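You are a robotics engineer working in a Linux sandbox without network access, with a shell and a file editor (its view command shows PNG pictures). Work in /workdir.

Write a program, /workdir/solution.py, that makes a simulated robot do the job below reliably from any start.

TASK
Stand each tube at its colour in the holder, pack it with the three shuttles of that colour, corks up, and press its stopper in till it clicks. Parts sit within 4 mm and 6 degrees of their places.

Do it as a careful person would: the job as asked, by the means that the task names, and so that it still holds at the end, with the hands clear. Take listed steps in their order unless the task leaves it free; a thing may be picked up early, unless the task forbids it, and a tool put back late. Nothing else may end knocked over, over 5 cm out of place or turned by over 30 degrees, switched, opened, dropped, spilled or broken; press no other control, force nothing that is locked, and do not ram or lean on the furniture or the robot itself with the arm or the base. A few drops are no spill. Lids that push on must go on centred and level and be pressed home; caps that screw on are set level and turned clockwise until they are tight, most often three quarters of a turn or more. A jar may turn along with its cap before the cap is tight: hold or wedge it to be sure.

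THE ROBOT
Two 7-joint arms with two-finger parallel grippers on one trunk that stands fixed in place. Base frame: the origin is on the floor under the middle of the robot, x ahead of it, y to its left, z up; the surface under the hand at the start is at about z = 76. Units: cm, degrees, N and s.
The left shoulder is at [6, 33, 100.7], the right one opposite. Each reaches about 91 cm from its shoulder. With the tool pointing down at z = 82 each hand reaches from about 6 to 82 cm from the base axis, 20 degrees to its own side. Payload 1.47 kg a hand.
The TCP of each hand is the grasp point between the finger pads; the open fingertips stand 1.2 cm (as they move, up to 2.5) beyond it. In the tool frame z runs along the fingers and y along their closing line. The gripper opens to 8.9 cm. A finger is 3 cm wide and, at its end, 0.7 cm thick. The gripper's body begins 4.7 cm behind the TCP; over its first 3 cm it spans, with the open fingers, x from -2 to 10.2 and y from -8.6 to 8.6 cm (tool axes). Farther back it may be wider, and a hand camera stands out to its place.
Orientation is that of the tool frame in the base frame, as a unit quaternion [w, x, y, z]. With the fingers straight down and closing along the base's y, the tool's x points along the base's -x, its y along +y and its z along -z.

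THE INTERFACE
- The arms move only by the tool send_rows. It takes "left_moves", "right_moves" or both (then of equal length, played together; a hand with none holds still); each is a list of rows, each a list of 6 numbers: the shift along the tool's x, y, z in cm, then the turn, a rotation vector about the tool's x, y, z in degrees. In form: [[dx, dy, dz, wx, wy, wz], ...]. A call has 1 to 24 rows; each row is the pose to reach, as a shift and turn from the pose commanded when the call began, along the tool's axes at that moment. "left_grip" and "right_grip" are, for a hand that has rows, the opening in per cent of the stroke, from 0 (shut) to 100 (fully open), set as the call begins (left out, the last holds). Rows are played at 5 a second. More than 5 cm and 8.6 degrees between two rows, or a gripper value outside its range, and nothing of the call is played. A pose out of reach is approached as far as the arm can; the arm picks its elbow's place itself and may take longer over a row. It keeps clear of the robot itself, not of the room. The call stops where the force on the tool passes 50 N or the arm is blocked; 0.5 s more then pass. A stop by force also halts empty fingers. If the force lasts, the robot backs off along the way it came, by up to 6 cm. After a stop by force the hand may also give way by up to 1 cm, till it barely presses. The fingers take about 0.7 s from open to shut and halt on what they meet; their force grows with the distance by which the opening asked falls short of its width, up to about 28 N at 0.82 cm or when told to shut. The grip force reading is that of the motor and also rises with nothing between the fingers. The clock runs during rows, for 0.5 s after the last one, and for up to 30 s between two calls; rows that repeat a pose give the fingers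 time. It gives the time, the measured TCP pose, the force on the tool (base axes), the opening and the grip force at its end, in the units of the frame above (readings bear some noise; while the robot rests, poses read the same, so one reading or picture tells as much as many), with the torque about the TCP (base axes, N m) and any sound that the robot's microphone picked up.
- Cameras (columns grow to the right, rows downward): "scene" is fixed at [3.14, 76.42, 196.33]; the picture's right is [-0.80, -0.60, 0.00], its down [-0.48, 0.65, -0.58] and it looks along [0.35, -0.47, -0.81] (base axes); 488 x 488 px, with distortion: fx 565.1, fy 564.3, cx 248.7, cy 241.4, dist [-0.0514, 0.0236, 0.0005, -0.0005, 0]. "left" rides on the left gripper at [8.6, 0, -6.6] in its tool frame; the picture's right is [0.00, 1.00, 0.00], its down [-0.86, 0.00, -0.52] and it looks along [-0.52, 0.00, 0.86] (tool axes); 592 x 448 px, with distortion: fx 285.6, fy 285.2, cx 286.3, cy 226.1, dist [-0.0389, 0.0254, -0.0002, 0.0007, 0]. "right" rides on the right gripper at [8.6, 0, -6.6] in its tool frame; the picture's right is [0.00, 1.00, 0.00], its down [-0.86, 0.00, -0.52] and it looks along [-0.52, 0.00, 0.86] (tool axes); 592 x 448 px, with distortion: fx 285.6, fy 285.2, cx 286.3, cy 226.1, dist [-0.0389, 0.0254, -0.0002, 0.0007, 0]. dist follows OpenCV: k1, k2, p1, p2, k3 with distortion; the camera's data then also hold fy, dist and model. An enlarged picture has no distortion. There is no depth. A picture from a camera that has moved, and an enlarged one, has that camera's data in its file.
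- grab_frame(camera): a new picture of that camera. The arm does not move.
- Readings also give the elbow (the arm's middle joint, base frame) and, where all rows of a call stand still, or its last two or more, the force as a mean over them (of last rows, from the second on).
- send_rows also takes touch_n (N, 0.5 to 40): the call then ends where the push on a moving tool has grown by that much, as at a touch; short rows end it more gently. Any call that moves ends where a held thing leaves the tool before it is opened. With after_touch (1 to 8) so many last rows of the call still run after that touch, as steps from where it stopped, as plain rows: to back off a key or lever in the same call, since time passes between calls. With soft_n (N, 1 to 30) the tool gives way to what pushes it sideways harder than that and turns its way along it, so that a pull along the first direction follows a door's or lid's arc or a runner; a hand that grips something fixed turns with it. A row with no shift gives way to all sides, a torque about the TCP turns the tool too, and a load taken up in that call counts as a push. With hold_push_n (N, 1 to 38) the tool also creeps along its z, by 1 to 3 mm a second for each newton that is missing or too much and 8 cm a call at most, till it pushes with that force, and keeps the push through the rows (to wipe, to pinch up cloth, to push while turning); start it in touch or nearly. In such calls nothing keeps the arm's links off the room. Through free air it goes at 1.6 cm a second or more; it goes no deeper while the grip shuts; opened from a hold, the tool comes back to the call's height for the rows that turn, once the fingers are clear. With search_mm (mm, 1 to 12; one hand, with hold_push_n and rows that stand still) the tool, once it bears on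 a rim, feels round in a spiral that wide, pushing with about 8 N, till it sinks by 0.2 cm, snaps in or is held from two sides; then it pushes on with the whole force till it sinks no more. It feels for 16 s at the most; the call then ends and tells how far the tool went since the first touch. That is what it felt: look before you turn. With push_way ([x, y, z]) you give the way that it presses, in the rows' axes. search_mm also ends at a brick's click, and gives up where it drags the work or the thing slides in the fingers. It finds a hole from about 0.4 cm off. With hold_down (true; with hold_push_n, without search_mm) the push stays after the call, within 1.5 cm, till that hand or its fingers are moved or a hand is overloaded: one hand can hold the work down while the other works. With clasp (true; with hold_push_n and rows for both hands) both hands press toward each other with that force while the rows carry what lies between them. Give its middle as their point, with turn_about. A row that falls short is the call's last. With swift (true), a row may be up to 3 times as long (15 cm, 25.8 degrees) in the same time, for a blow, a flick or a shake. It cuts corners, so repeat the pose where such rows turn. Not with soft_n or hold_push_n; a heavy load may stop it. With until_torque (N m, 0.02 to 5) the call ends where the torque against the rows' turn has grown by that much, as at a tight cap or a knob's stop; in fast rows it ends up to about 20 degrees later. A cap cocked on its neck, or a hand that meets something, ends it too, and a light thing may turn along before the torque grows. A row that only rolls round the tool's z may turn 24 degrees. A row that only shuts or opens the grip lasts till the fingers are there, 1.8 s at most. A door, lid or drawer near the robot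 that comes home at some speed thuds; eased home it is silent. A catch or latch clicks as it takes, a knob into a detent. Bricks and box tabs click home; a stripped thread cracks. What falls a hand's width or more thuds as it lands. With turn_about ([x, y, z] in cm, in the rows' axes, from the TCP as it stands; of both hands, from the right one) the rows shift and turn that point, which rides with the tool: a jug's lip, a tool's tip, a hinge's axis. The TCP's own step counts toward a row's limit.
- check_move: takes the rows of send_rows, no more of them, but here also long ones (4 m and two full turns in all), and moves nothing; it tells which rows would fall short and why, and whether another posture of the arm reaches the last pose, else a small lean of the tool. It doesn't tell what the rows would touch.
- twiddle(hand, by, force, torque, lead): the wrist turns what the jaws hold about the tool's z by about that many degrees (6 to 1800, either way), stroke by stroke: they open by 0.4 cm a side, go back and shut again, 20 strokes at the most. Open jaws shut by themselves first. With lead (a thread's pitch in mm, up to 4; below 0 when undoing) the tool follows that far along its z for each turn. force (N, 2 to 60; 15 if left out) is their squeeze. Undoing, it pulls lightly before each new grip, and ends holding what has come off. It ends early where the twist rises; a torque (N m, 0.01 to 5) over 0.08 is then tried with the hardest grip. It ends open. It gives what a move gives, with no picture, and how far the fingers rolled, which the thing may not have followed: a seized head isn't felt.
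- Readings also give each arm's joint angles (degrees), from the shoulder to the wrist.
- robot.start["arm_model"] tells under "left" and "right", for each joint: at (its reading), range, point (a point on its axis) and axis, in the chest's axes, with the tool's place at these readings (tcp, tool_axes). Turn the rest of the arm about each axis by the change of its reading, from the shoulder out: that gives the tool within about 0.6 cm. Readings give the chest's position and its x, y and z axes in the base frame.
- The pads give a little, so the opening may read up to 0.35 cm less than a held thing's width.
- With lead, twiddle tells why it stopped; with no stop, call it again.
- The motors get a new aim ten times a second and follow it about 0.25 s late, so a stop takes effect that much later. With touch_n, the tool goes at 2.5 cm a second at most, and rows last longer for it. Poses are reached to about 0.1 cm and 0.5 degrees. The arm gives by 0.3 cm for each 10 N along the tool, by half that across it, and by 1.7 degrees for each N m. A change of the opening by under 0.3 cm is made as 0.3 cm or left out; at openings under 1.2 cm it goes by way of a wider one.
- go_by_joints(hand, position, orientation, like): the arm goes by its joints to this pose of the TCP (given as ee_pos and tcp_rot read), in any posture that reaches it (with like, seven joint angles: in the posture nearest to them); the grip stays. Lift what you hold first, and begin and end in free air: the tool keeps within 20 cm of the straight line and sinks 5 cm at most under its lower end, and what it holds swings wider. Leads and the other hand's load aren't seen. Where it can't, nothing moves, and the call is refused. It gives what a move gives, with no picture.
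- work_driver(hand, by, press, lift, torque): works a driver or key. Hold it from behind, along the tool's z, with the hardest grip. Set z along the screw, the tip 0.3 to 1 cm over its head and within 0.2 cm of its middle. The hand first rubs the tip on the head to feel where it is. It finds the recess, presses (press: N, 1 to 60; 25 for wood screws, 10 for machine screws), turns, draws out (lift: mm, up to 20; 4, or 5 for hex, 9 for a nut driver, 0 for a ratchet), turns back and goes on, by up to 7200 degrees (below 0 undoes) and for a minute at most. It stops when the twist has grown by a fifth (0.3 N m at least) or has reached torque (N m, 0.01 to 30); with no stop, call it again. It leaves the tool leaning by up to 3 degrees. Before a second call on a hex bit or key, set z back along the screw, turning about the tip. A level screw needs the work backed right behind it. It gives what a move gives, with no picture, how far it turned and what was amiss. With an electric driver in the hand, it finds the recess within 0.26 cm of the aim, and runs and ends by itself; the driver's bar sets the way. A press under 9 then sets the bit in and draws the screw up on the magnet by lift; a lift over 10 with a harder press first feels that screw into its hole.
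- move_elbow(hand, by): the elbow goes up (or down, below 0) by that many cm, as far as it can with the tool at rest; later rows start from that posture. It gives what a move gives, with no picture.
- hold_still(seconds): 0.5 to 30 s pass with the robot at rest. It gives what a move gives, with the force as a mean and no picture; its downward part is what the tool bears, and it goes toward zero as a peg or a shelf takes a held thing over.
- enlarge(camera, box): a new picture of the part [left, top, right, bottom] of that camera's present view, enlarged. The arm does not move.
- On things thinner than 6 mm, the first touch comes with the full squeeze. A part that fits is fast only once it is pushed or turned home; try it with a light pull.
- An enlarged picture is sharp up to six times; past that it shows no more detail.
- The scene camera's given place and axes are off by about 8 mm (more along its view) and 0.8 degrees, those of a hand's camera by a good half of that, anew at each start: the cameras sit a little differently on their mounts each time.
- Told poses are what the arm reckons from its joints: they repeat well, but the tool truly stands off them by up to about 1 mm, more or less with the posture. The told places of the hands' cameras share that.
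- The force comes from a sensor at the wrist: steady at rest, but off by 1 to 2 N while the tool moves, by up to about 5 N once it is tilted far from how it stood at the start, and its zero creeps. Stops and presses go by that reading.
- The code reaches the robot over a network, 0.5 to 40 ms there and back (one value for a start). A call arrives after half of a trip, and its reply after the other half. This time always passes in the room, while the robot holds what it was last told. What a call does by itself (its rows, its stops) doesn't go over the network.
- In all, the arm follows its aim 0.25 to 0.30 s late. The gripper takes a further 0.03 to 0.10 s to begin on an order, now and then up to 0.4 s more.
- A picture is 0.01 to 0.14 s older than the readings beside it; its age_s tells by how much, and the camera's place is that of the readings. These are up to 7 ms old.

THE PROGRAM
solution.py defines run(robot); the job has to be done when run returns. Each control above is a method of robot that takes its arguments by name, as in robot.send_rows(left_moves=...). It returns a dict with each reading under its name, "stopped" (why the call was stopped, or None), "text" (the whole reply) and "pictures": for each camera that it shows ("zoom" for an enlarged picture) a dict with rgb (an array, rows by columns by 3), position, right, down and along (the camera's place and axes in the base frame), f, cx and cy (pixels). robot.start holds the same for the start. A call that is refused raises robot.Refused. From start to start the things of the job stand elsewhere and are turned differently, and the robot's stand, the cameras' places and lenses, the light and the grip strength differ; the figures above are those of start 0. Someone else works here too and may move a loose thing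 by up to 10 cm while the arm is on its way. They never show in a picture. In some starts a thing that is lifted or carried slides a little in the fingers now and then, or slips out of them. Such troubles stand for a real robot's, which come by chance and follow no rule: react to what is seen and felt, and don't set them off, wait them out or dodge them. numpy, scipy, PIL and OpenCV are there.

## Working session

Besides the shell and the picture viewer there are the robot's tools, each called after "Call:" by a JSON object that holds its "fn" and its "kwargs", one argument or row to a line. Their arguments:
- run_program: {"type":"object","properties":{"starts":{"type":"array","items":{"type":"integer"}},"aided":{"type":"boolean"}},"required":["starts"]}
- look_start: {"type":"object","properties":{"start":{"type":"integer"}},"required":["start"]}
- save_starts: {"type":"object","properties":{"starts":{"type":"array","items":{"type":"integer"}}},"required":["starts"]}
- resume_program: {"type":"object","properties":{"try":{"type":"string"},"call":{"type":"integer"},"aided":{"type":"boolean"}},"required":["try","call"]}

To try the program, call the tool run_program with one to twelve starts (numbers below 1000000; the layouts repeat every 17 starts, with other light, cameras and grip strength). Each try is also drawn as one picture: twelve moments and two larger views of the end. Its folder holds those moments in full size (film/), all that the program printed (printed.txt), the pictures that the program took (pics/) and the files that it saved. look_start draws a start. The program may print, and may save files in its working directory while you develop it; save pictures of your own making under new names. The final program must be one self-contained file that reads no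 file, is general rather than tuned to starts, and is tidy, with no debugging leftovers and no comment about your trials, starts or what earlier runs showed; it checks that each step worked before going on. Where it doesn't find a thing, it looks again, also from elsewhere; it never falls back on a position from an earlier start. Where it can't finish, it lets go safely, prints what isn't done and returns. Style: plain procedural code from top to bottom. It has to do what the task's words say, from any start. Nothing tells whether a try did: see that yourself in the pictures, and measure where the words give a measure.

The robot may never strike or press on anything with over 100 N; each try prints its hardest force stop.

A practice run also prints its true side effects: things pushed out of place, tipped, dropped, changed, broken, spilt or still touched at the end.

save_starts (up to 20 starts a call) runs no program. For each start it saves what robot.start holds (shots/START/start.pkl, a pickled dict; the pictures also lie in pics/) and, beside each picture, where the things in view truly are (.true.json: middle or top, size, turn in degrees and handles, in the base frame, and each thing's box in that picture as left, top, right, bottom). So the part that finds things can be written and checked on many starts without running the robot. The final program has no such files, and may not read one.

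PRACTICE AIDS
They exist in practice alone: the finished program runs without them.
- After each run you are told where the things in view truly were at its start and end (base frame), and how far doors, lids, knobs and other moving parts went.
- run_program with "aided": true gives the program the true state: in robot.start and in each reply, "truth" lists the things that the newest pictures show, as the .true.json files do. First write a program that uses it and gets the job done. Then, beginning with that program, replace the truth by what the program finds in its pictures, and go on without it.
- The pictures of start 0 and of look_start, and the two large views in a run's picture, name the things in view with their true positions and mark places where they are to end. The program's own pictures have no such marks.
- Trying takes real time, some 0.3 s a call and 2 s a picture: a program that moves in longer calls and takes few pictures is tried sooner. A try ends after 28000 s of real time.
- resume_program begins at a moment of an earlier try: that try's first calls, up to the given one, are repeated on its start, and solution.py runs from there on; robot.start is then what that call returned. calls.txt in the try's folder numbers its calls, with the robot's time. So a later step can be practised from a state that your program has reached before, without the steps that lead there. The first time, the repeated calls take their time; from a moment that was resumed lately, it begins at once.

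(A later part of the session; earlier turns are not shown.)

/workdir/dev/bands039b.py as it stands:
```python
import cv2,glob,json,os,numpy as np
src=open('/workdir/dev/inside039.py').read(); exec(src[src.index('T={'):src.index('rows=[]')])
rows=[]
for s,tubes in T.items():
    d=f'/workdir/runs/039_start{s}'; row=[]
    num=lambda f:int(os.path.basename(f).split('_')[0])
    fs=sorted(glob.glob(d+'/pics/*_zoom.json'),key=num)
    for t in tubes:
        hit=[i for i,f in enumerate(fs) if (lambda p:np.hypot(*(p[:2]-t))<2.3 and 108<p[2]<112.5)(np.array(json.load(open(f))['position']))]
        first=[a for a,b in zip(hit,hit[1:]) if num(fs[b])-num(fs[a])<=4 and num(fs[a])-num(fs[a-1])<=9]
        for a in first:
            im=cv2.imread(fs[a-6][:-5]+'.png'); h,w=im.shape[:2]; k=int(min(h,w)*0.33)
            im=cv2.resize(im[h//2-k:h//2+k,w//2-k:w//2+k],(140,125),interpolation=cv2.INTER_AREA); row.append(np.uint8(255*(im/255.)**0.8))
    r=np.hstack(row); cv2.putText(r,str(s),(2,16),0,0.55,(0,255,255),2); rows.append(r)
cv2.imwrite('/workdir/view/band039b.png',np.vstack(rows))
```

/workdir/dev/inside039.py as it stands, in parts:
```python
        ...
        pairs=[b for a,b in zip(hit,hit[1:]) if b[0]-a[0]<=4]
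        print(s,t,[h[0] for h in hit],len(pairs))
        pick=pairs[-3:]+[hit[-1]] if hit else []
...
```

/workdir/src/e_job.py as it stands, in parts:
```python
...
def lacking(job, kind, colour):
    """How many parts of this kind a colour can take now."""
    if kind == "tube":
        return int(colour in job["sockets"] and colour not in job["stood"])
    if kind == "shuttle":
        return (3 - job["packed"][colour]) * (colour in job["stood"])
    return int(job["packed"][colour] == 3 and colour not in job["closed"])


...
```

Call:
{"fn": "resume_program", "kwargs": {
  "try": "039_start223",
  "call": 348,
  "aided": true
}}

```text
start 223: the program ran to its end; ended at 605 s after 83 calls; force stops 0; side effects: none; picture: runs/041_start223/film.png
truly, at the start (base frame, cm): tube holder middle [65.9, -0.8, 77.8], turned 85.0 degrees; short green tube middle [68.1, 22.2, 84.4], turned -90.0 degrees; green-band shuttle middle [60.2, -21.7, 81.1], turned 90.0 degrees; green-band shuttle middle [68.0, -37.3, 81.1], turned 90.0 degrees; green-band shuttle middle [75.8, -29.5, 81.1], turned 90.0 degrees; short blue tube middle [68.3, 41.2, 84.4], turned -90.0 degrees; blue-band shuttle middle [60.2, -29.5, 81.1], turned 90.0 degrees; blue-band shuttle middle [68.0, -21.7, 81.1], turned 90.0 degrees; blue-band shuttle middle [79.8, -39.5, 80.9], turned -157.0 degrees; short red tube middle [68.2, 31.7, 84.4], turned -90.0 degrees; red-band shuttle middle [60.2, -37.3, 81.1], turned 90.0 degrees; red-band shuttle middle [68.0, -29.5, 81.1], turned 90.0 degrees; red-band shuttle middle [75.8, -21.7, 81.1], turned 90.0 degrees; white tube stopper middle [58.6, 45.9, 77.9], turned -17.0 degrees; white tube stopper middle [59.5, 31.7, 78.0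], turned 90.0 degrees; white tube stopper middle [55.6, 20.7, 78.0], turned -64.0 degrees
truly, at the end (base frame, cm): tube holder middle [65.9, -0.8, 77.8], turned 85.0 degrees; short green tube middle [65.2, -10.3, 84.8], turned -167.0 degrees; green-band shuttle middle [65.2, -10.4, 81.9], turned 130.0 degrees; green-band shuttle middle [65.2, -10.2, 84.4], turned 137.0 degrees; green-band shuttle middle [75.8, -29.5, 81.1], turned 90.0 degrees; short blue tube middle [65.9, -0.6, 84.8], turned 169.0 degrees; blue-band shuttle middle [65.9, -0.6, 81.9], turned 90.0 degrees; blue-band shuttle middle [65.9, -0.5, 84.4], turned 44.0 degrees; blue-band shuttle middle [79.8, -39.5, 80.9], turned -157.0 degrees; short red tube middle [66.7, 8.6, 84.8], turned -146.0 degrees; red-band shuttle middle [66.6, 8.7, 81.9], turned 152.0 degrees; red-band shuttle middle [66.7, 8.7, 84.4], turned 137.0 degrees; red-band shuttle middle [75.8, -21.7, 81.1], turned 90.0 degrees; white tube stopper middle [58.6, 45.9, 77.9], turned -17.0 degrees; white tube stopper middle [59.5, 31.7, 78.0], turned 90.0 degrees; white tube stopper middle [55.6, 20.7, 78.0], turned -64.0 degrees
9
[]
```

```bash
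cd /workdir; python3 - <<'E'
p='src/e_job.py'; s=open(p).read()
old="""    return int(job["packed"][colour] == 3 and colour not in job["closed"])
"""
new="""    return int(colour in job["stood"] and job["packed"][colour] == 3 and colour not in job["closed"])
"""
assert old in s; open(p,'w').write(s.replace(old,new))
E
cp -r src src_v9; dev/build.sh; cd dev; grep -n "count_inside\|find_mouth\|line_up" mock2.py; timeout 400 python3 mock2.py "[0]" 2>&1 | tail -17; cd ..; dev/build.sh final; awk 'length>120' solution.py | wc -l; python3 -m pyflakes solution.py 2>&1 | head; diff -r src_v8 src
```

```text
1482 ../solution.py
31:    G['find_mouth']=lambda k,v,s:s
0 15 j6 11 lim 91 ey 44 ez 122 j4 72 unw 2 []
1 15 j6 12 lim 87 ey 46 ez 121 j4 74 unw 2 []
2 15 j6 12 lim 90 ey 42 ez 119 j4 72 unw 2 []
3 15 j6 11 lim 94 ey 44 ez 120 j4 62 unw 2 []
4 15 j6 12 lim 92 ey 43 ez 121 j4 74 unw 2 []
5 15 j6 12 lim 92 ey 45 ez 124 j4 78 unw 2 []
6 15 j6 12 lim 90 ey 43 ez 124 j4 77 unw 2 []
7 15 j6 12 lim 88 ey 43 ez 120 j4 68 unw 2 []
8 15 j6 13 lim 98 ey 44 ez 119 j4 71 unw 2 []
9 15 j6 11 lim 109 ey 48 ez 114 j4 48 unw 2 []
10 15 j6 13 lim 94 ey 46 ez 119 j4 64 unw 2 []
11 15 j6 12 lim 92 ey 46 ez 124 j4 72 unw 2 []
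12 15 j6 12 lim 98 ey 43 ez 120 j4 68 unw 2 []
13 15 j6 13 lim 89 ey 44 ez 118 j4 55 unw 2 []
14 15 j6 13 lim 90 ey 44 ez 124 j4 81 unw 2 []
15 15 j6 10 lim 84 ey 44 ez 119 j4 60 unw 2 []
16 15 j6 12 lim 80 ey 44 ez 119 j4 73 unw 2 []
1428 ../solution.py
0
python3.13: No module named pyflakes
diff -r src_v8/d_motion.py src/d_motion.py
368c368
<         worth = 3 * way[0] + 10 * (not plan_lift(rest, moved)) + 20 * tried
---
>         worth = 3 * way[0] + 10 * (not plan_lift(rest, moved)) + 20 * tried + 4 * max(40 - middle[0] - 7 * way[0], 0)
diff -r src_v8/e_job.py src/e_job.py
112c112,113
<     found = distinct(find_standing(kind, views, part["place"], 1.5, 2) + [fit_standing(kind, views, part["place"])])[0]
---
>     fits = [fit_standing(kind, views, part["place"] + rise * UP) for rise in (0, 0.5)]
>     found = distinct(find_standing(kind, views, part["place"], 1.5, 2) + fits)[0]
203c204
<     for _ in range(4):
---
>     for slack in (0.25, 0.35, 0.45, 0.45):
226c227
<         if np.linalg.norm(foot_error(view, fit_held(kind, [view], held)[0], kind, mouth) - error) < 0.25:
---
>         if np.linalg.norm(foot_error(view, fit_held(kind, [view], held)[0], kind, mouth) - error) < slack:
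231a233,239
> def check_upright(job, colour, mouth):
>     """A tube can jam askew in its socket. It then has to be stood again."""
>     if np.linalg.norm((mouth - job["sockets"][colour])[:2]) > 1.1:
>         job["stood"].pop(colour, None)
>         raise Setback(f"the {colour} tube doesn't stand upright in its socket")
> 
> 
236a245,246
>         if target == "rim":
>             check_upright(job, leave_out["colour"], mouth)
260,263c270,274
< def count_inside(arm, mouth):
<     """Looks into a tube and gives how many shuttles it holds."""
<     views = [look_down(arm, mouth, 1.5), look_down(arm, mouth, -1.5)]
<     return count_corks(views, find_mouth("rim", views, mouth))
---
> def count_inside(arm, tube):
>     """Looks into a tube, notes where its mouth is and gives how many shuttles it holds."""
>     views = [look_down(arm, tube["place"], back) for back in (1.5, -1.5)]
>     tube["place"] = find_mouth("rim", views, tube["place"])
>     return count_corks(views, tube["place"])
270c281
<     socket = lower_in(job, arm, "socket", job["sockets"][colour], None, 3.0, 1.9, 5)
---
>     job["sockets"][colour] = socket = lower_in(job, arm, "socket", job["sockets"][colour], None, 3.0, 1.9, 5)
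273,274c284
<     if np.linalg.norm((place - socket)[:2]) > 0.8:
<         raise Setback(f"the {colour} tube doesn't stand in its socket")
---
>     check_upright(job, colour, place)
287c297,300
<     if count_inside(arm, tube["place"]) <= job["packed"][colour]:
---
>     inside = count_inside(arm, tube) > job["packed"][colour]
>     job["packed"][colour] += inside
>     check_upright(job, colour, tube["place"])
>     if not inside:
289d301
<     job["packed"][colour] += 1
299c311
<     if count_inside(arm, tube["place"]) == 3:
---
>     if count_inside(arm, tube) == 3:
346c358
<     return int(job["packed"][colour] == 3 and colour not in job["closed"])
---
>     return int(colour in job["stood"] and job["packed"][colour] == 3 and colour not in job["closed"])
```

Call:
{"fn": "run_program", "kwargs": {
  "starts": [232,233,234,235,236,237,238,239,240,241,242,243],
  "aided": false
}}

```text
start 232: the program ran to its end; ended at 837 s after 645 calls; force stops 0; side effects: none; picture: runs/042_start232/film.png
truly, at the start (base frame, cm): tube holder middle [58.5, 5.2, 77.8], turned 145.0 degrees; short green tube middle [58.9, 25.6, 84.4], turned -88.0 degrees; green-band shuttle middle [47.6, -12.6, 80.9], turned 178.0 degrees; green-band shuttle middle [58.0, -32.3, 81.1], turned 90.0 degrees; green-band shuttle middle [65.8, -24.5, 81.1], turned 90.0 degrees; short blue tube middle [59.8, 44.4, 84.4], turned 5.0 degrees; blue-band shuttle middle [50.2, -24.5, 81.1], turned 90.0 degrees; blue-band shuttle middle [58.0, -16.7, 81.1], turned 90.0 degrees; blue-band shuttle middle [65.8, -32.3, 81.1], turned 90.0 degrees; short red tube middle [58.6, 35.1, 84.4], turned -88.0 degrees; red-band shuttle middle [48.4, -33.3, 81.1], turned -44.0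 degrees; red-band shuttle middle [58.0, -24.5, 81.1], turned 90.0 degrees; red-band shuttle middle [65.8, -16.7, 81.1], turned 90.0 degrees; white tube stopper middle [47.1, 45.8, 78.0], turned -135.0 degrees; white tube stopper middle [45.6, 34.7, 78.0], turned -73.0 degrees; white tube stopper middle [50.2, 25.3, 78.0], turned 92.0 degrees
truly, at the end (base frame, cm): tube holder middle [58.5, 5.2, 77.8], turned 145.0 degrees; short green tube middle [66.4, -0.2, 84.8], turned -109.0 degrees; short blue tube middle [58.6, 5.2, 84.8], turned -34.0 degrees; short red tube middle [50.8, 10.6, 84.8], turned -152.0 degrees; white tube stopper middle [66.4, -0.2, 92.9], turned 141.0 degrees; white tube stopper middle [50.8, 10.6, 92.9], turned -102.0 degrees; white tube stopper middle [58.6, 5.2, 92.9], turned 39.0 degrees; tube board middle [54.3, 35.0, 76.4], turned -88.0 degrees; shuttle board middle [58.0, -24.5, 76.4], turned -90.0 degrees
setback: the shuttle isn't where it was

start 233: the program ran to its end; ended at 909 s after 670 calls; force stops 0; side effects: none; picture: runs/042_start233/film.png
truly, at the start (base frame, cm): tube holder middle [60.7, 9.4, 77.8], turned -8.0 degrees; short green tube middle [64.0, 35.4, 84.4], turned -93.0 degrees; green-band shuttle middle [55.5, -6.5, 81.1], turned 92.0 degrees; green-band shuttle middle [60.8, -23.0, 81.1], turned -19.0 degrees; green-band shuttle middle [71.3, -13.8, 81.1], turned 92.0 degrees; short blue tube middle [64.9, 54.4, 84.4], turned -93.0 degrees; blue-band shuttle middle [55.7, -14.3, 81.1], turned 92.0 degrees; blue-band shuttle middle [63.3, -6.3, 81.1], turned 92.0 degrees; blue-band shuttle middle [71.6, -27.1, 80.9], turned -134.0 degrees; short red tube middle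 [64.4, 44.9, 84.4], turned -93.0 degrees; red-band shuttle middle [50.4, -23.6, 80.9], turned 52.0 degrees; red-band shuttle middle [63.5, -14.1, 81.1], turned 92.0 degrees; red-band shuttle middle [71.1, -6.1, 81.1], turned 92.0 degrees; white tube stopper middle [56.2, 54.8, 78.0], turned 87.0 degrees; white tube stopper middle [55.8, 45.3, 78.0], turned 87.0 degrees; white tube stopper middle [50.2, 35.7, 77.8], turned 105.0 degrees
truly, at the end (base frame, cm): tube holder middle [60.8, 9.4, 77.8], turned -8.0 degrees; short green tube middle [51.4, 10.9, 84.8], turned -144.0 degrees; short blue tube middle [60.8, 9.4, 84.8], turned -137.0 degrees; short red tube middle [70.2, 8.0, 84.8], turned -149.0 degrees; white tube stopper middle [60.8, 9.4, 92.9], turned 4.0 degrees; white tube stopper middle [51.4, 10.9, 92.9], turned 13.0 degrees; white tube stopper middle [70.2, 8.0, 92.9], turned 45.0 degrees; tube board middle [60.2, 45.1, 76.4], turned -93.0 degrees
setback: the shuttle isn't where it was

start 234: the program ran to its end; ended at 802 s after 607 calls; force stops 0; side effects: none; picture: runs/042_start234/film.png
truly, at the start (base frame, cm): tube holder middle [58.4, 13.0, 77.8], turned -153.0 degrees; short green tube middle [64.7, 38.5, 84.4], turned -86.0 degrees; green-band shuttle middle [55.7, -7.6, 81.1], turned 91.0 degrees; green-band shuttle middle [63.9, -23.0, 81.1], turned 91.0 degrees; green-band shuttle middle [71.5, -15.0, 81.1], turned 91.0 degrees; short blue tube middle [63.5, 57.5, 84.4], turned -86.0 degrees; blue-band shuttle middle [53.4, -16.1, 81.1], turned 12.0 degrees; blue-band shuttle middle [63.5, -7.4, 81.1], turned 91.0 degrees; blue-band shuttle middle [73.2, -23.8, 81.1], turned -171.0 degrees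; short red tube middle [64.1, 48.0, 84.4], turned -86.0 degrees; red-band shuttle middle [55.1, -27.0, 81.1], turned -164.0 degrees; red-band shuttle middle [63.7, -15.2, 81.1], turned 91.0 degrees; red-band shuttle middle [71.3, -7.2, 81.1], turned 91.0 degrees; white tube stopper middle [54.9, 56.9, 78.0], turned 94.0 degrees; white tube stopper middle [50.7, 47.0, 77.9], turned -60.0 degrees; white tube stopper middle [55.0, 35.3, 78.0], turned -81.0 degrees
truly, at the end (base frame, cm): tube holder middle [58.4, 13.0, 77.8], turned -153.0 degrees; short green tube middle [66.9, 17.3, 84.8], turned -104.0 degrees; green-band shuttle middle [66.9, 17.2, 81.9], turned 110.0 degrees; green-band shuttle middle [66.9, 17.2, 84.4], turned 143.0 degrees; green-band shuttle middle [67.0, 17.2, 86.9], turned 87.0 degrees; short blue tube middle [58.4, 13.0, 84.8], turned -144.0 degrees; blue-band shuttle middle [58.4, 13.0, 81.9], turned 8.0 degrees; blue-band shuttle middle [58.4, 13.0, 84.4], turned 87.0 degrees; short red tube middle [50.0, 8.6, 84.8], turned -152.0 degrees; red-band shuttle middle [50.1, 8.6, 81.9], turned -102.0 degrees; red-band shuttle middle [50.2, 8.6, 84.4], turned 84.0 degrees; red-band shuttle middle [50.1, 8.7, 86.9], turned 123.0 degrees; white tube stopper middle [66.9, 17.3, 92.9], turned 17.0 degrees; white tube stopper middle [50.0, 8.6, 92.9], turned -105.0 degrees; white tube stopper middle [58.4, 13.0, 92.9], turned -128.0 degrees; tube board middle [59.8, 47.7, 76.4], turned -86.0 degrees

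start 235: the program ran to its end; ended at 924 s after 683 calls; force stops 0; side effects: none; picture: runs/042_start235/film.png
truly, at the start (base frame, cm): tube holder middle [56.5, 9.8, 77.8], turned 122.0 degrees; short green tube middle [59.3, 32.6, 84.4], turned -88.0 degrees; green-band shuttle middle [51.2, -12.2, 81.1], turned 93.0 degrees; green-band shuttle middle [59.9, -32.7, 80.9], turned 8.0 degrees; green-band shuttle middle [67.1, -19.3, 81.1], turned 93.0 degrees; short blue tube middle [57.4, 54.9, 84.4], turned 49.0 degrees; blue-band shuttle middle [51.5, -20.0, 81.1], turned 93.0 degrees; blue-band shuttle middle [59.0, -11.8, 81.1], turned 93.0 degrees; blue-band shuttle middle [71.4, -28.9, 80.9], turned -43.0 degrees; short red tube middle [58.9, 42.1, 84.4], turned -88.0 degrees; red-band shuttle middle [51.9, -27.8, 81.1], turned 93.0 degrees; red-band shuttle middle [59.3, -19.6, 81.1], turned 93.0 degrees; red-band shuttle middle [66.7, -11.5, 81.1], turned 93.0 degrees; white tube stopper middle [46.2, 52.8, 78.0], turned 40.0 degrees; white tube stopper middle [50.2, 41.8, 78.0], turned 92.0 degrees; white tube stopper middle [47.8, 30.9, 78.0], turned 10.0 degrees
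truly, at the end (base frame, cm): tube holder middle [56.5, 9.8, 77.8], turned 122.0 degrees; short green tube middle [61.6, 1.7, 84.8], turned -116.0 degrees; short blue tube middle [56.5, 9.8, 84.8], turned 1.0 degrees; short red tube middle [51.5, 17.9, 84.8], turned -140.0 degrees; red-band shuttle middle [51.5, 17.9, 84.4], turned 98.0 degrees; white tube stopper middle [51.5, 17.9, 92.9], turned -30.0 degrees; white tube stopper middle [56.5, 9.8, 92.9], turned 32.0 degrees; white tube stopper middle [61.6, 1.7, 92.9], turned -52.0 degrees; tube board middle [54.6, 42.0, 76.4], turned -88.0 degrees; shuttle board middle [59.3, -19.6, 76.4], turned -87.0 degrees
setback: the shuttle isn't where it was
setback: the shuttle isn't where it was

start 236: the program ran to its end; ended at 1010 s after 735 calls; force stops 0; side effects: none; picture: runs/042_start236/film.png
truly, at the start (base frame, cm): tube holder middle [65.5, 1.1, 77.8], turned 35.0 degrees; short green tube middle [68.8, 23.7, 84.4], turned -94.0 degrees; green-band shuttle middle [55.9, -17.9, 80.8], turned -151.0 degrees; green-band shuttle middle [68.8, -37.3, 81.1], turned 91.0 degrees; green-band shuttle middle [76.4, -29.4, 81.1], turned 91.0 degrees; short blue tube middle [70.1, 42.7, 84.4], turned -94.0 degrees; blue-band shuttle middle [59.9, -27.5, 81.1], turned -83.0 degrees; blue-band shuttle middle [68.5, -21.7, 81.1], turned 91.0 degrees; blue-band shuttle middle [80.1, -41.9, 80.8], turned 30.0 degrees; short red tube middle [66.6, 32.8, 84.4], turned 168.0 degrees; red-band shuttle middle [61.0, -37.4, 81.1], turned 91.0 degrees; red-band shuttle middle [68.6, -29.5, 81.1], turned 91.0 degrees; red-band shuttle middle [76.3, -21.6, 81.1], turned 91.0 degrees; white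 tube stopper middle [61.4, 43.3, 78.0], turned 86.0 degrees; white tube stopper middle [57.5, 33.0, 78.0], turned 91.0 degrees; white tube stopper middle [60.1, 24.3, 78.0], turned 86.0 degrees
truly, at the end (base frame, cm): tube holder middle [65.5, 1.1, 77.8], turned 35.0 degrees; short green tube middle [57.8, -4.4, 84.8], turned -122.0 degrees; short blue tube middle [65.5, 1.1, 84.8], turned -131.0 degrees; short red tube middle [73.4, 6.6, 84.8], turned 81.0 degrees; white tube stopper middle [65.5, 1.1, 92.9], turned 23.0 degrees; white tube stopper middle [73.4, 6.6, 92.9], turned 33.0 degrees; white tube stopper middle [57.8, -4.4, 92.9], turned 16.0 degrees; tube board middle [65.1, 33.5, 76.4], turned -94.0 degrees; shuttle board middle [68.6, -29.5, 76.4], turned -89.0 degrees
setback: the shuttle isn't between the fingers
setback: stopped in row 4 (left hand): the held thing left the tool; the commanded pose is now the measured one

start 237: the program ran to its end; ended at 785 s after 590 calls; force stops 0; side effects: none; picture: runs/042_start237/film.png
truly, at the start (base frame, cm): tube holder middle [62.3, 2.6, 77.8], turned 171.0 degrees; short green tube middle [68.7, 20.9, 84.4], turned -88.0 degrees; green-band shuttle middle [60.2, -21.7, 81.1], turned 90.0 degrees; green-band shuttle middle [67.5, -39.7, 81.1], turned -160.0 degrees; green-band shuttle middle [75.8, -29.5, 81.1], turned 90.0 degrees; short blue tube middle [69.0, 43.0, 84.4], turned 109.0 degrees; blue-band shuttle middle [60.2, -29.5, 81.1], turned 90.0 degrees; blue-band shuttle middle [68.0, -21.7, 81.1], turned 90.0 degrees; blue-band shuttle middle [75.8, -37.3, 81.1], turned 90.0 degrees; short red tube middle [68.4, 30.3, 84.4], turned -88.0 degrees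; red-band shuttle middle [56.4, -42.4, 80.8], turned 50.0 degrees; red-band shuttle middle [68.0, -29.5, 81.1], turned 90.0 degrees; red-band shuttle middle [80.0, -19.9, 80.9], turned 76.0 degrees; white tube stopper middle [59.4, 39.6, 78.0], turned 92.0 degrees; white tube stopper middle [59.7, 30.1, 78.0], turned 92.0 degrees; white tube stopper middle [57.7, 20.3, 78.0], turned -2.0 degrees
truly, at the end (base frame, cm): tube holder middle [62.3, 2.6, 77.8], turned 171.0 degrees; short green tube middle [71.7, 1.1, 84.8], turned -128.0 degrees; green-band shuttle middle [71.6, 1.0, 81.9], turned 136.0 degrees; short blue tube middle [62.3, 2.6, 84.8], turned 73.0 degrees; short red tube middle [52.9, 4.2, 84.8], turned -153.0 degrees; white tube stopper middle [71.7, 1.1, 92.9], turned 22.0 degrees; white tube stopper middle [62.3, 2.6, 92.9], turned 30.0 degrees; white tube stopper middle [52.9, 4.2, 92.9], turned -55.0 degrees; tube board middle [64.1, 30.2, 76.4], turned -88.0 degrees; shuttle board middle [68.0, -29.5, 76.4], turned -90.0 degrees

start 238: the program ran to its end; ended at 777 s after 592 calls; force stops 0; side effects: none; picture: runs/042_start238/film.png
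truly, at the start (base frame, cm): tube holder middle [54.4, 13.9, 77.8], turned 166.0 degrees; short green tube middle [58.8, 31.8, 84.4], turned -88.0 degrees; green-band shuttle middle [51.8, -11.7, 81.1], turned 86.0 degrees; green-band shuttle middle [58.6, -27.8, 81.1], turned 86.0 degrees; green-band shuttle middle [66.9, -20.5, 81.1], turned 86.0 degrees; short blue tube middle [58.1, 54.5, 84.4], turned 178.0 degrees; blue-band shuttle middle [51.3, -19.5, 81.1], turned 86.0 degrees; blue-band shuttle middle [59.6, -12.2, 81.1], turned 86.0 degrees; blue-band shuttle middle [66.6, -30.1, 81.1], turned 99.0 degrees; short red tube middle [58.5, 41.3, 84.4], turned -88.0 degrees; red-band shuttle middle [46.0, -30.1, 80.8], turned 112.0 degrees; red-band shuttle middle [59.1, -20.0, 81.1], turned 86.0 degrees; red-band shuttle middle [67.4, -12.7, 81.1], turned 86.0 degrees; white tube stopper middle [46.1, 55.5, 77.9], turned 176.0 degrees; white tube stopper middle [49.8, 41.0, 78.0], turned 92.0 degrees; white tube stopper middle [47.0, 28.3, 78.0], turned -107.0 degrees
truly, at the end (base frame, cm): tube holder middle [54.4, 13.9, 77.8], turned 166.0 degrees; short green tube middle [63.5, 11.6, 84.8], turned -108.0 degrees; green-band shuttle middle [63.4, 11.5, 81.9], turned 86.0 degrees; green-band shuttle middle [63.4, 11.6, 84.4], turned 143.0 degrees; green-band shuttle middle [63.5, 11.6, 86.9], turned 145.0 degrees; short blue tube middle [54.4, 14.0, 84.8], turned 134.0 degrees; blue-band shuttle middle [54.3, 14.1, 81.9], turned 88.0 degrees; blue-band shuttle middle [54.3, 14.0, 84.4], turned 95.0 degrees; short red tube middle [45.2, 16.3, 84.8], turned -141.0 degrees; red-band shuttle middle [45.3, 16.3, 81.9], turned 129.0 degrees; red-band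 shuttle middle [45.2, 16.4, 84.4], turned 156.0 degrees; red-band shuttle middle [45.3, 16.3, 86.9], turned 97.0 degrees; white tube stopper middle [45.2, 16.3, 92.9], turned 137.0 degrees; white tube stopper middle [54.4, 14.0, 92.9], turned 23.0 degrees; white tube stopper middle [63.5, 11.6, 92.9], turned -156.0 degrees; tube board middle [54.2, 41.2, 76.4], turned -88.0 degrees

start 239: the program ran to its end; ended at 1371 s after 991 calls; force stops 0; side effects: none; picture: runs/042_start239/film.png
truly, at the start (base frame, cm): tube holder middle [59.1, 1.7, 77.8], turned 168.0 degrees; short green tube middle [63.8, 28.4, 84.4], turned -88.0 degrees; green-band shuttle middle [55.2, -14.3, 81.1], turned 6.0 degrees; green-band shuttle middle [64.6, -32.4, 81.1], turned 93.0 degrees; green-band shuttle middle [72.0, -24.2, 81.1], turned 93.0 degrees; short blue tube middle [63.1, 47.4, 84.4], turned -88.0 degrees; blue-band shuttle middle [56.5, -28.1, 81.1], turned 4.0 degrees; blue-band shuttle middle [63.6, -13.1, 81.1], turned 3.0 degrees; blue-band shuttle middle [73.3, -37.5, 80.9], turned 63.0 degrees; short red tube middle [63.4, 37.9, 84.4], turned -88.0 degrees; red-band shuttle middle [53.1, -36.5, 80.8], turned 88.0 degrees; red-band shuttle middle [64.2, -24.6, 81.1], turned 93.0 degrees; red-band shuttle middle [74.4, -13.5, 80.9], turned 100.0 degrees; white tube stopper middle [50.8, 50.7, 78.0], turned -162.0 degrees; white tube stopper middle [54.8, 37.6, 78.0], turned 92.0 degrees; white tube stopper middle [53.7, 25.4, 78.0], turned -57.0 degrees
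truly, at the end (base frame, cm): tube holder middle [59.1, 1.7, 77.8], turned 168.0 degrees; short green tube middle [68.4, -0.3, 84.8], turned -99.0 degrees; short blue tube middle [59.1, 1.6, 84.8], turned -154.0 degrees; short red tube middle [49.8, 3.6, 84.8], turned -162.0 degrees; white tube stopper middle [49.8, 3.6, 92.9], turned 102.0 degrees; white tube stopper middle [59.1, 1.6, 92.9], turned -86.0 degrees; white tube stopper middle [68.4, -0.3, 92.9], turned -105.0 degrees; tube board middle [59.1, 37.7, 76.4], turned -88.0 degrees; shuttle board middle [64.2, -24.6, 76.4], turned -87.0 degrees
setback: the shuttle isn't between the fingers
setback: stopped in row 4 (right hand): the held thing left the tool; the commanded pose is now the measured one
setback: the fallen shuttle isn't where it was
setback: the fallen shuttle isn't where it was
setback: stopped in row 5 (left hand): the held thing left the tool; the commanded pose is now the measured one

start 240: the program ran to its end; ended at 793 s after 593 calls; force stops 0; side effects: none; picture: runs/042_start240/film.png
truly, at the start (base frame, cm): tube holder middle [65.9, -0.8, 77.8], turned 85.0 degrees; short green tube middle [68.1, 22.1, 84.4], turned -91.0 degrees; green-band shuttle middle [60.2, -21.7, 81.1], turned 90.0 degrees; green-band shuttle middle [68.0, -37.3, 81.1], turned 90.0 degrees; green-band shuttle middle [75.8, -29.5, 81.1], turned 90.0 degrees; short blue tube middle [68.3, 41.1, 84.4], turned -91.0 degrees; blue-band shuttle middle [60.2, -29.5, 81.1], turned 90.0 degrees; blue-band shuttle middle [68.0, -21.7, 81.1], turned 90.0 degrees; blue-band shuttle middle [79.8, -39.5, 80.9], turned -157.0 degrees; short red tube middle [68.2, 31.6, 84.4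], turned -91.0 degrees; red-band shuttle middle [60.2, -37.3, 81.1], turned 90.0 degrees; red-band shuttle middle [68.0, -29.5, 81.1], turned 90.0 degrees; red-band shuttle middle [75.8, -21.7, 81.1], turned 90.0 degrees; white tube stopper middle [58.6, 45.9, 77.9], turned -17.0 degrees; white tube stopper middle [59.5, 31.7, 78.0], turned 89.0 degrees; white tube stopper middle [55.6, 20.6, 78.0], turned -64.0 degrees
truly, at the end (base frame, cm): tube holder middle [65.9, -0.8, 77.8], turned 85.0 degrees; short green tube middle [65.3, -10.3, 84.8], turned -166.0 degrees; green-band shuttle middle [65.2, -10.2, 81.9], turned 71.0 degrees; short blue tube middle [66.0, -0.7, 84.8], turned -151.0 degrees; short red tube middle [66.7, 8.7, 84.8], turned -145.0 degrees; white tube stopper middle [65.3, -10.3, 92.9], turned -68.0 degrees; white tube stopper middle [66.0, -0.7, 92.9], turned 39.0 degrees; white tube stopper middle [66.7, 8.7, 92.9], turned -107.0 degrees; tube board middle [63.9, 31.7, 76.4], turned -91.0 degrees; shuttle board middle [68.0, -29.5, 76.4], turned -90.0 degrees

start 241: the program ran to its end; ended at 1050 s after 780 calls; force stops 0; side effects: none; picture: runs/042_start241/film.png
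truly, at the start (base frame, cm): tube holder middle [65.2, 3.8, 77.8], turned 175.0 degrees; short green tube middle [69.2, 21.3, 84.4], turned -90.0 degrees; green-band shuttle middle [60.1, -23.3, 81.1], turned 92.0 degrees; green-band shuttle middle [68.5, -38.5, 81.1], turned 92.0 degrees; green-band shuttle middle [76.0, -30.5, 81.1], turned 92.0 degrees; short blue tube middle [69.0, 40.3, 84.4], turned -90.0 degrees; blue-band shuttle middle [60.4, -31.0, 81.1], turned 92.0 degrees; blue-band shuttle middle [67.9, -23.0, 81.1], turned 92.0 degrees; blue-band shuttle middle [76.3, -38.3, 81.1], turned 92.0 degrees; short red tube middle [69.1, 30.8, 84.4], turned -90.0 degrees; red-band shuttle middle [55.6, -40.6, 80.9], turned 61.0 degrees; red-band shuttle middle [68.2, -30.8, 81.1], turned 92.0 degrees; red-band shuttle middle [75.7, -22.7, 81.1], turned 92.0 degrees; white tube stopper middle [56.0, 41.9, 78.0], turned -4.0 degrees; white tube stopper middle [60.4, 30.7, 78.0], turned 90.0 degrees; white tube stopper middle [58.8, 21.2, 78.0], turned 16.0 degrees
truly, at the end (base frame, cm): tube holder middle [65.2, 3.8, 77.8], turned 175.0 degrees; short green tube middle [74.6, 2.9, 84.8], turned -114.0 degrees; short blue tube middle [65.3, 3.8, 84.8], turned -150.0 degrees; short red tube middle [55.7, 4.8, 84.8], turned -152.0 degrees; white tube stopper middle [55.7, 4.8, 92.9], turned -75.0 degrees; white tube stopper middle [65.3, 3.8, 92.9], turned 30.0 degrees; white tube stopper middle [74.6, 2.9, 92.9], turned 41.0 degrees; tube board middle [64.8, 30.8, 76.4], turned -89.0 degrees; shuttle board middle [68.2, -30.8, 76.4], turned -88.0 degrees
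setback: stopped in row 4 (right hand): the held thing left the tool; the commanded pose is now the measured one

start 242: the program ran to its end; ended at 838 s after 643 calls; force stops 0; side effects: none; picture: runs/042_start242/film.png
truly, at the start (base frame, cm): tube holder middle [52.8, 1.4, 77.8], turned 163.0 degrees; short green tube middle [59.7, 21.1, 84.4], turned -87.0 degrees; green-band shuttle middle [46.1, -20.0, 80.9], turned 131.0 degrees; green-band shuttle middle [58.9, -37.2, 81.1], turned 88.0 degrees; green-band shuttle middle [66.9, -29.6, 81.1], turned 88.0 degrees; short blue tube middle [58.7, 40.1, 84.4], turned -87.0 degrees; blue-band shuttle middle [50.6, -32.8, 81.1], turned 5.0 degrees; blue-band shuttle middle [59.4, -21.6, 81.1], turned 88.0 degrees; blue-band shuttle middle [66.7, -37.4, 81.1], turned 88.0 degrees; short red tube middle [59.2, 30.6, 84.4], turned -87.0 degrees; red-band shuttle middle [49.0, -41.6, 80.9], turned -14.0 degrees; red-band shuttle middle [59.1, -29.4, 81.1], turned 88.0 degrees; red-band shuttle middle [68.5, -21.8, 81.1], turned 175.0 degrees; white tube stopper middle [45.6, 41.2, 78.0], turned -83.0 degrees; white tube stopper middle [50.5, 30.2, 78.0], turned 93.0 degrees; white tube stopper middle [48.0, 18.5, 78.0], turned 37.0 degrees
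truly, at the end (base frame, cm): tube holder middle [52.8, 1.4, 77.8], turned 163.0 degrees; short green tube middle [62.0, -1.3, 84.8], turned -106.0 degrees; short blue tube middle [52.9, 1.3, 84.8], turned -153.0 degrees; short red tube middle [43.8, 4.1, 84.8], turned -159.0 degrees; white tube stopper middle [43.8, 4.1, 92.9], turned -133.0 degrees; white tube stopper middle [52.9, 1.3, 92.9], turned 27.0 degrees; white tube stopper middle [62.0, -1.3, 92.9], turned 61.0 degrees; tube board middle [54.9, 30.4, 76.4], turned -87.0 degrees; shuttle board middle [59.1, -29.4, 76.4], turned -92.0 degrees
setback: the shuttle isn't where it was

start 243: the program ran to its end; ended at 957 s after 706 calls; force stops 0; side effects: none; picture: runs/042_start243/film.png
truly, at the start (base frame, cm): tube holder middle [53.1, 3.0, 77.8], turned -6.0 degrees; short green tube middle [57.6, 21.5, 84.4], turned -7.0 degrees; green-band shuttle middle [50.6, -20.6, 81.1], turned 88.0 degrees; green-band shuttle middle [57.8, -36.4, 81.1], turned 88.0 degrees; green-band shuttle middle [65.9, -28.9, 81.1], turned 88.0 degrees; short blue tube middle [58.8, 41.0, 84.4], turned -90.0 degrees; blue-band shuttle middle [50.3, -28.4, 81.1], turned 88.0 degrees; blue-band shuttle middle [58.4, -20.8, 81.1], turned 88.0 degrees; blue-band shuttle middle [67.3, -42.1, 80.8], turned 35.0 degrees; short red tube middle [58.8, 31.5, 84.4], turned -90.0 degrees; red-band shuttle middle [49.3, -39.7, 81.1], turned 76.0 degrees; red-band shuttle middle [58.1, -28.6, 81.1], turned 88.0 degrees; red-band shuttle middle [66.2, -21.1, 81.1], turned 88.0 degrees; white tube stopper middle [49.1, 45.4, 78.0], turned 133.0 degrees; white tube stopper middle [50.1, 31.5, 78.0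], turned 90.0 degrees; white tube stopper middle [47.5, 18.5, 78.0], turned 109.0 degrees
truly, at the end (base frame, cm): tube holder middle [53.2, 3.0, 77.8], turned -6.0 degrees; short green tube middle [43.7, 4.2, 84.8], turned -29.0 degrees; short blue tube middle [53.2, 3.1, 84.8], turned -132.0 degrees; short red tube middle [62.6, 2.0, 84.8], turned -153.0 degrees; white tube stopper middle [43.7, 4.2, 92.9], turned 93.0 degrees; white tube stopper middle [53.2, 3.1, 92.9], turned 23.0 degrees; white tube stopper middle [62.6, 2.0, 92.9], turned 64.0 degrees; tube board middle [54.5, 31.5, 76.4], turned -90.0 degrees; shuttle board middle [58.1, -28.6, 76.4], turned -92.0 degrees
setback: stopped in row 2 (right hand): the held thing left the tool; the commanded pose is now the measured one
```

```bash
cd /workdir; cmp solution.py runs/042_start243/solution.py && echo same; python3 - <<'E'
T="""T={232:[(50.8,10.6),(66.4,-.2),(58.6,5.2)],233:[(70.2,8),(51.4,10.9),(60.8,9.4)],234:[(50,8.6),(66.9,17.3),(58.4,13)],
235:[(51.5,17.9),(61.6,1.7),(56.5,9.8)],236:[(73.4,6.6),(57.8,-4.4),(65.5,1.1)],237:[(52.9,4.2),(71.7,1.1),(62.3,2.6)],
238:[(45.2,16.3),(63.5,11.6),(54.4,14)],239:[(49.8,3.6),(68.4,-.3),(59.1,1.6)],240:[(66.7,8.7),(65.3,-10.3),(66,-.7)],
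241:[(55.7,4.8),(74.6,2.9),(65.3,3.8)],242:[(43.8,4.1),(62,-1.3),(52.9,1.3)],243:[(62.6,2),(43.7,4.2),(53.2,3.1)]}
"""
s=open('dev/inside039.py').read(); s=s[:s.index('T={')]+T+s[s.index('rows=[]'):]
open('dev/inside042.py','w').write(s.replace('039','042').replace('print(s,t,[h[0] for h in hit],len(pairs))','len(pairs)!=3 and print(s,t,[h[0] for h in hit],len(pairs))'))
open('dev/bands042b.py','w').write(open('dev/bands039b.py').read().replace('039','042').replace("r=np.hstack(row)","len(row)!=9 and print(s,len(row)); r=np.hstack((row+[0*row[0]]*9)[:9])"))
import cv2,glob,numpy as np
ims=[]
for d in sorted(glob.glob('runs/042_*')):
    im=cv2.imread(sorted(glob.glob(d+'/film/*.png'))[-1]); im=cv2.resize(im,(380,380),interpolation=cv2.INTER_AREA)
    cv2.putText(im,d[-3:],(5,25),0,0.8,(0,255,255),2); ims.append(im)
cv2.imwrite('view/end042.png',np.vstack([np.hstack(ims[i:i+4]) for i in (0,4,8)]))
E
python3 dev/inside042.py; python3 dev/bands042b.py
```

```text
same
243 (53.2, 3.1) [154, 231, 234, 407, 410, 534, 537, 703, 706, 747] 4
```

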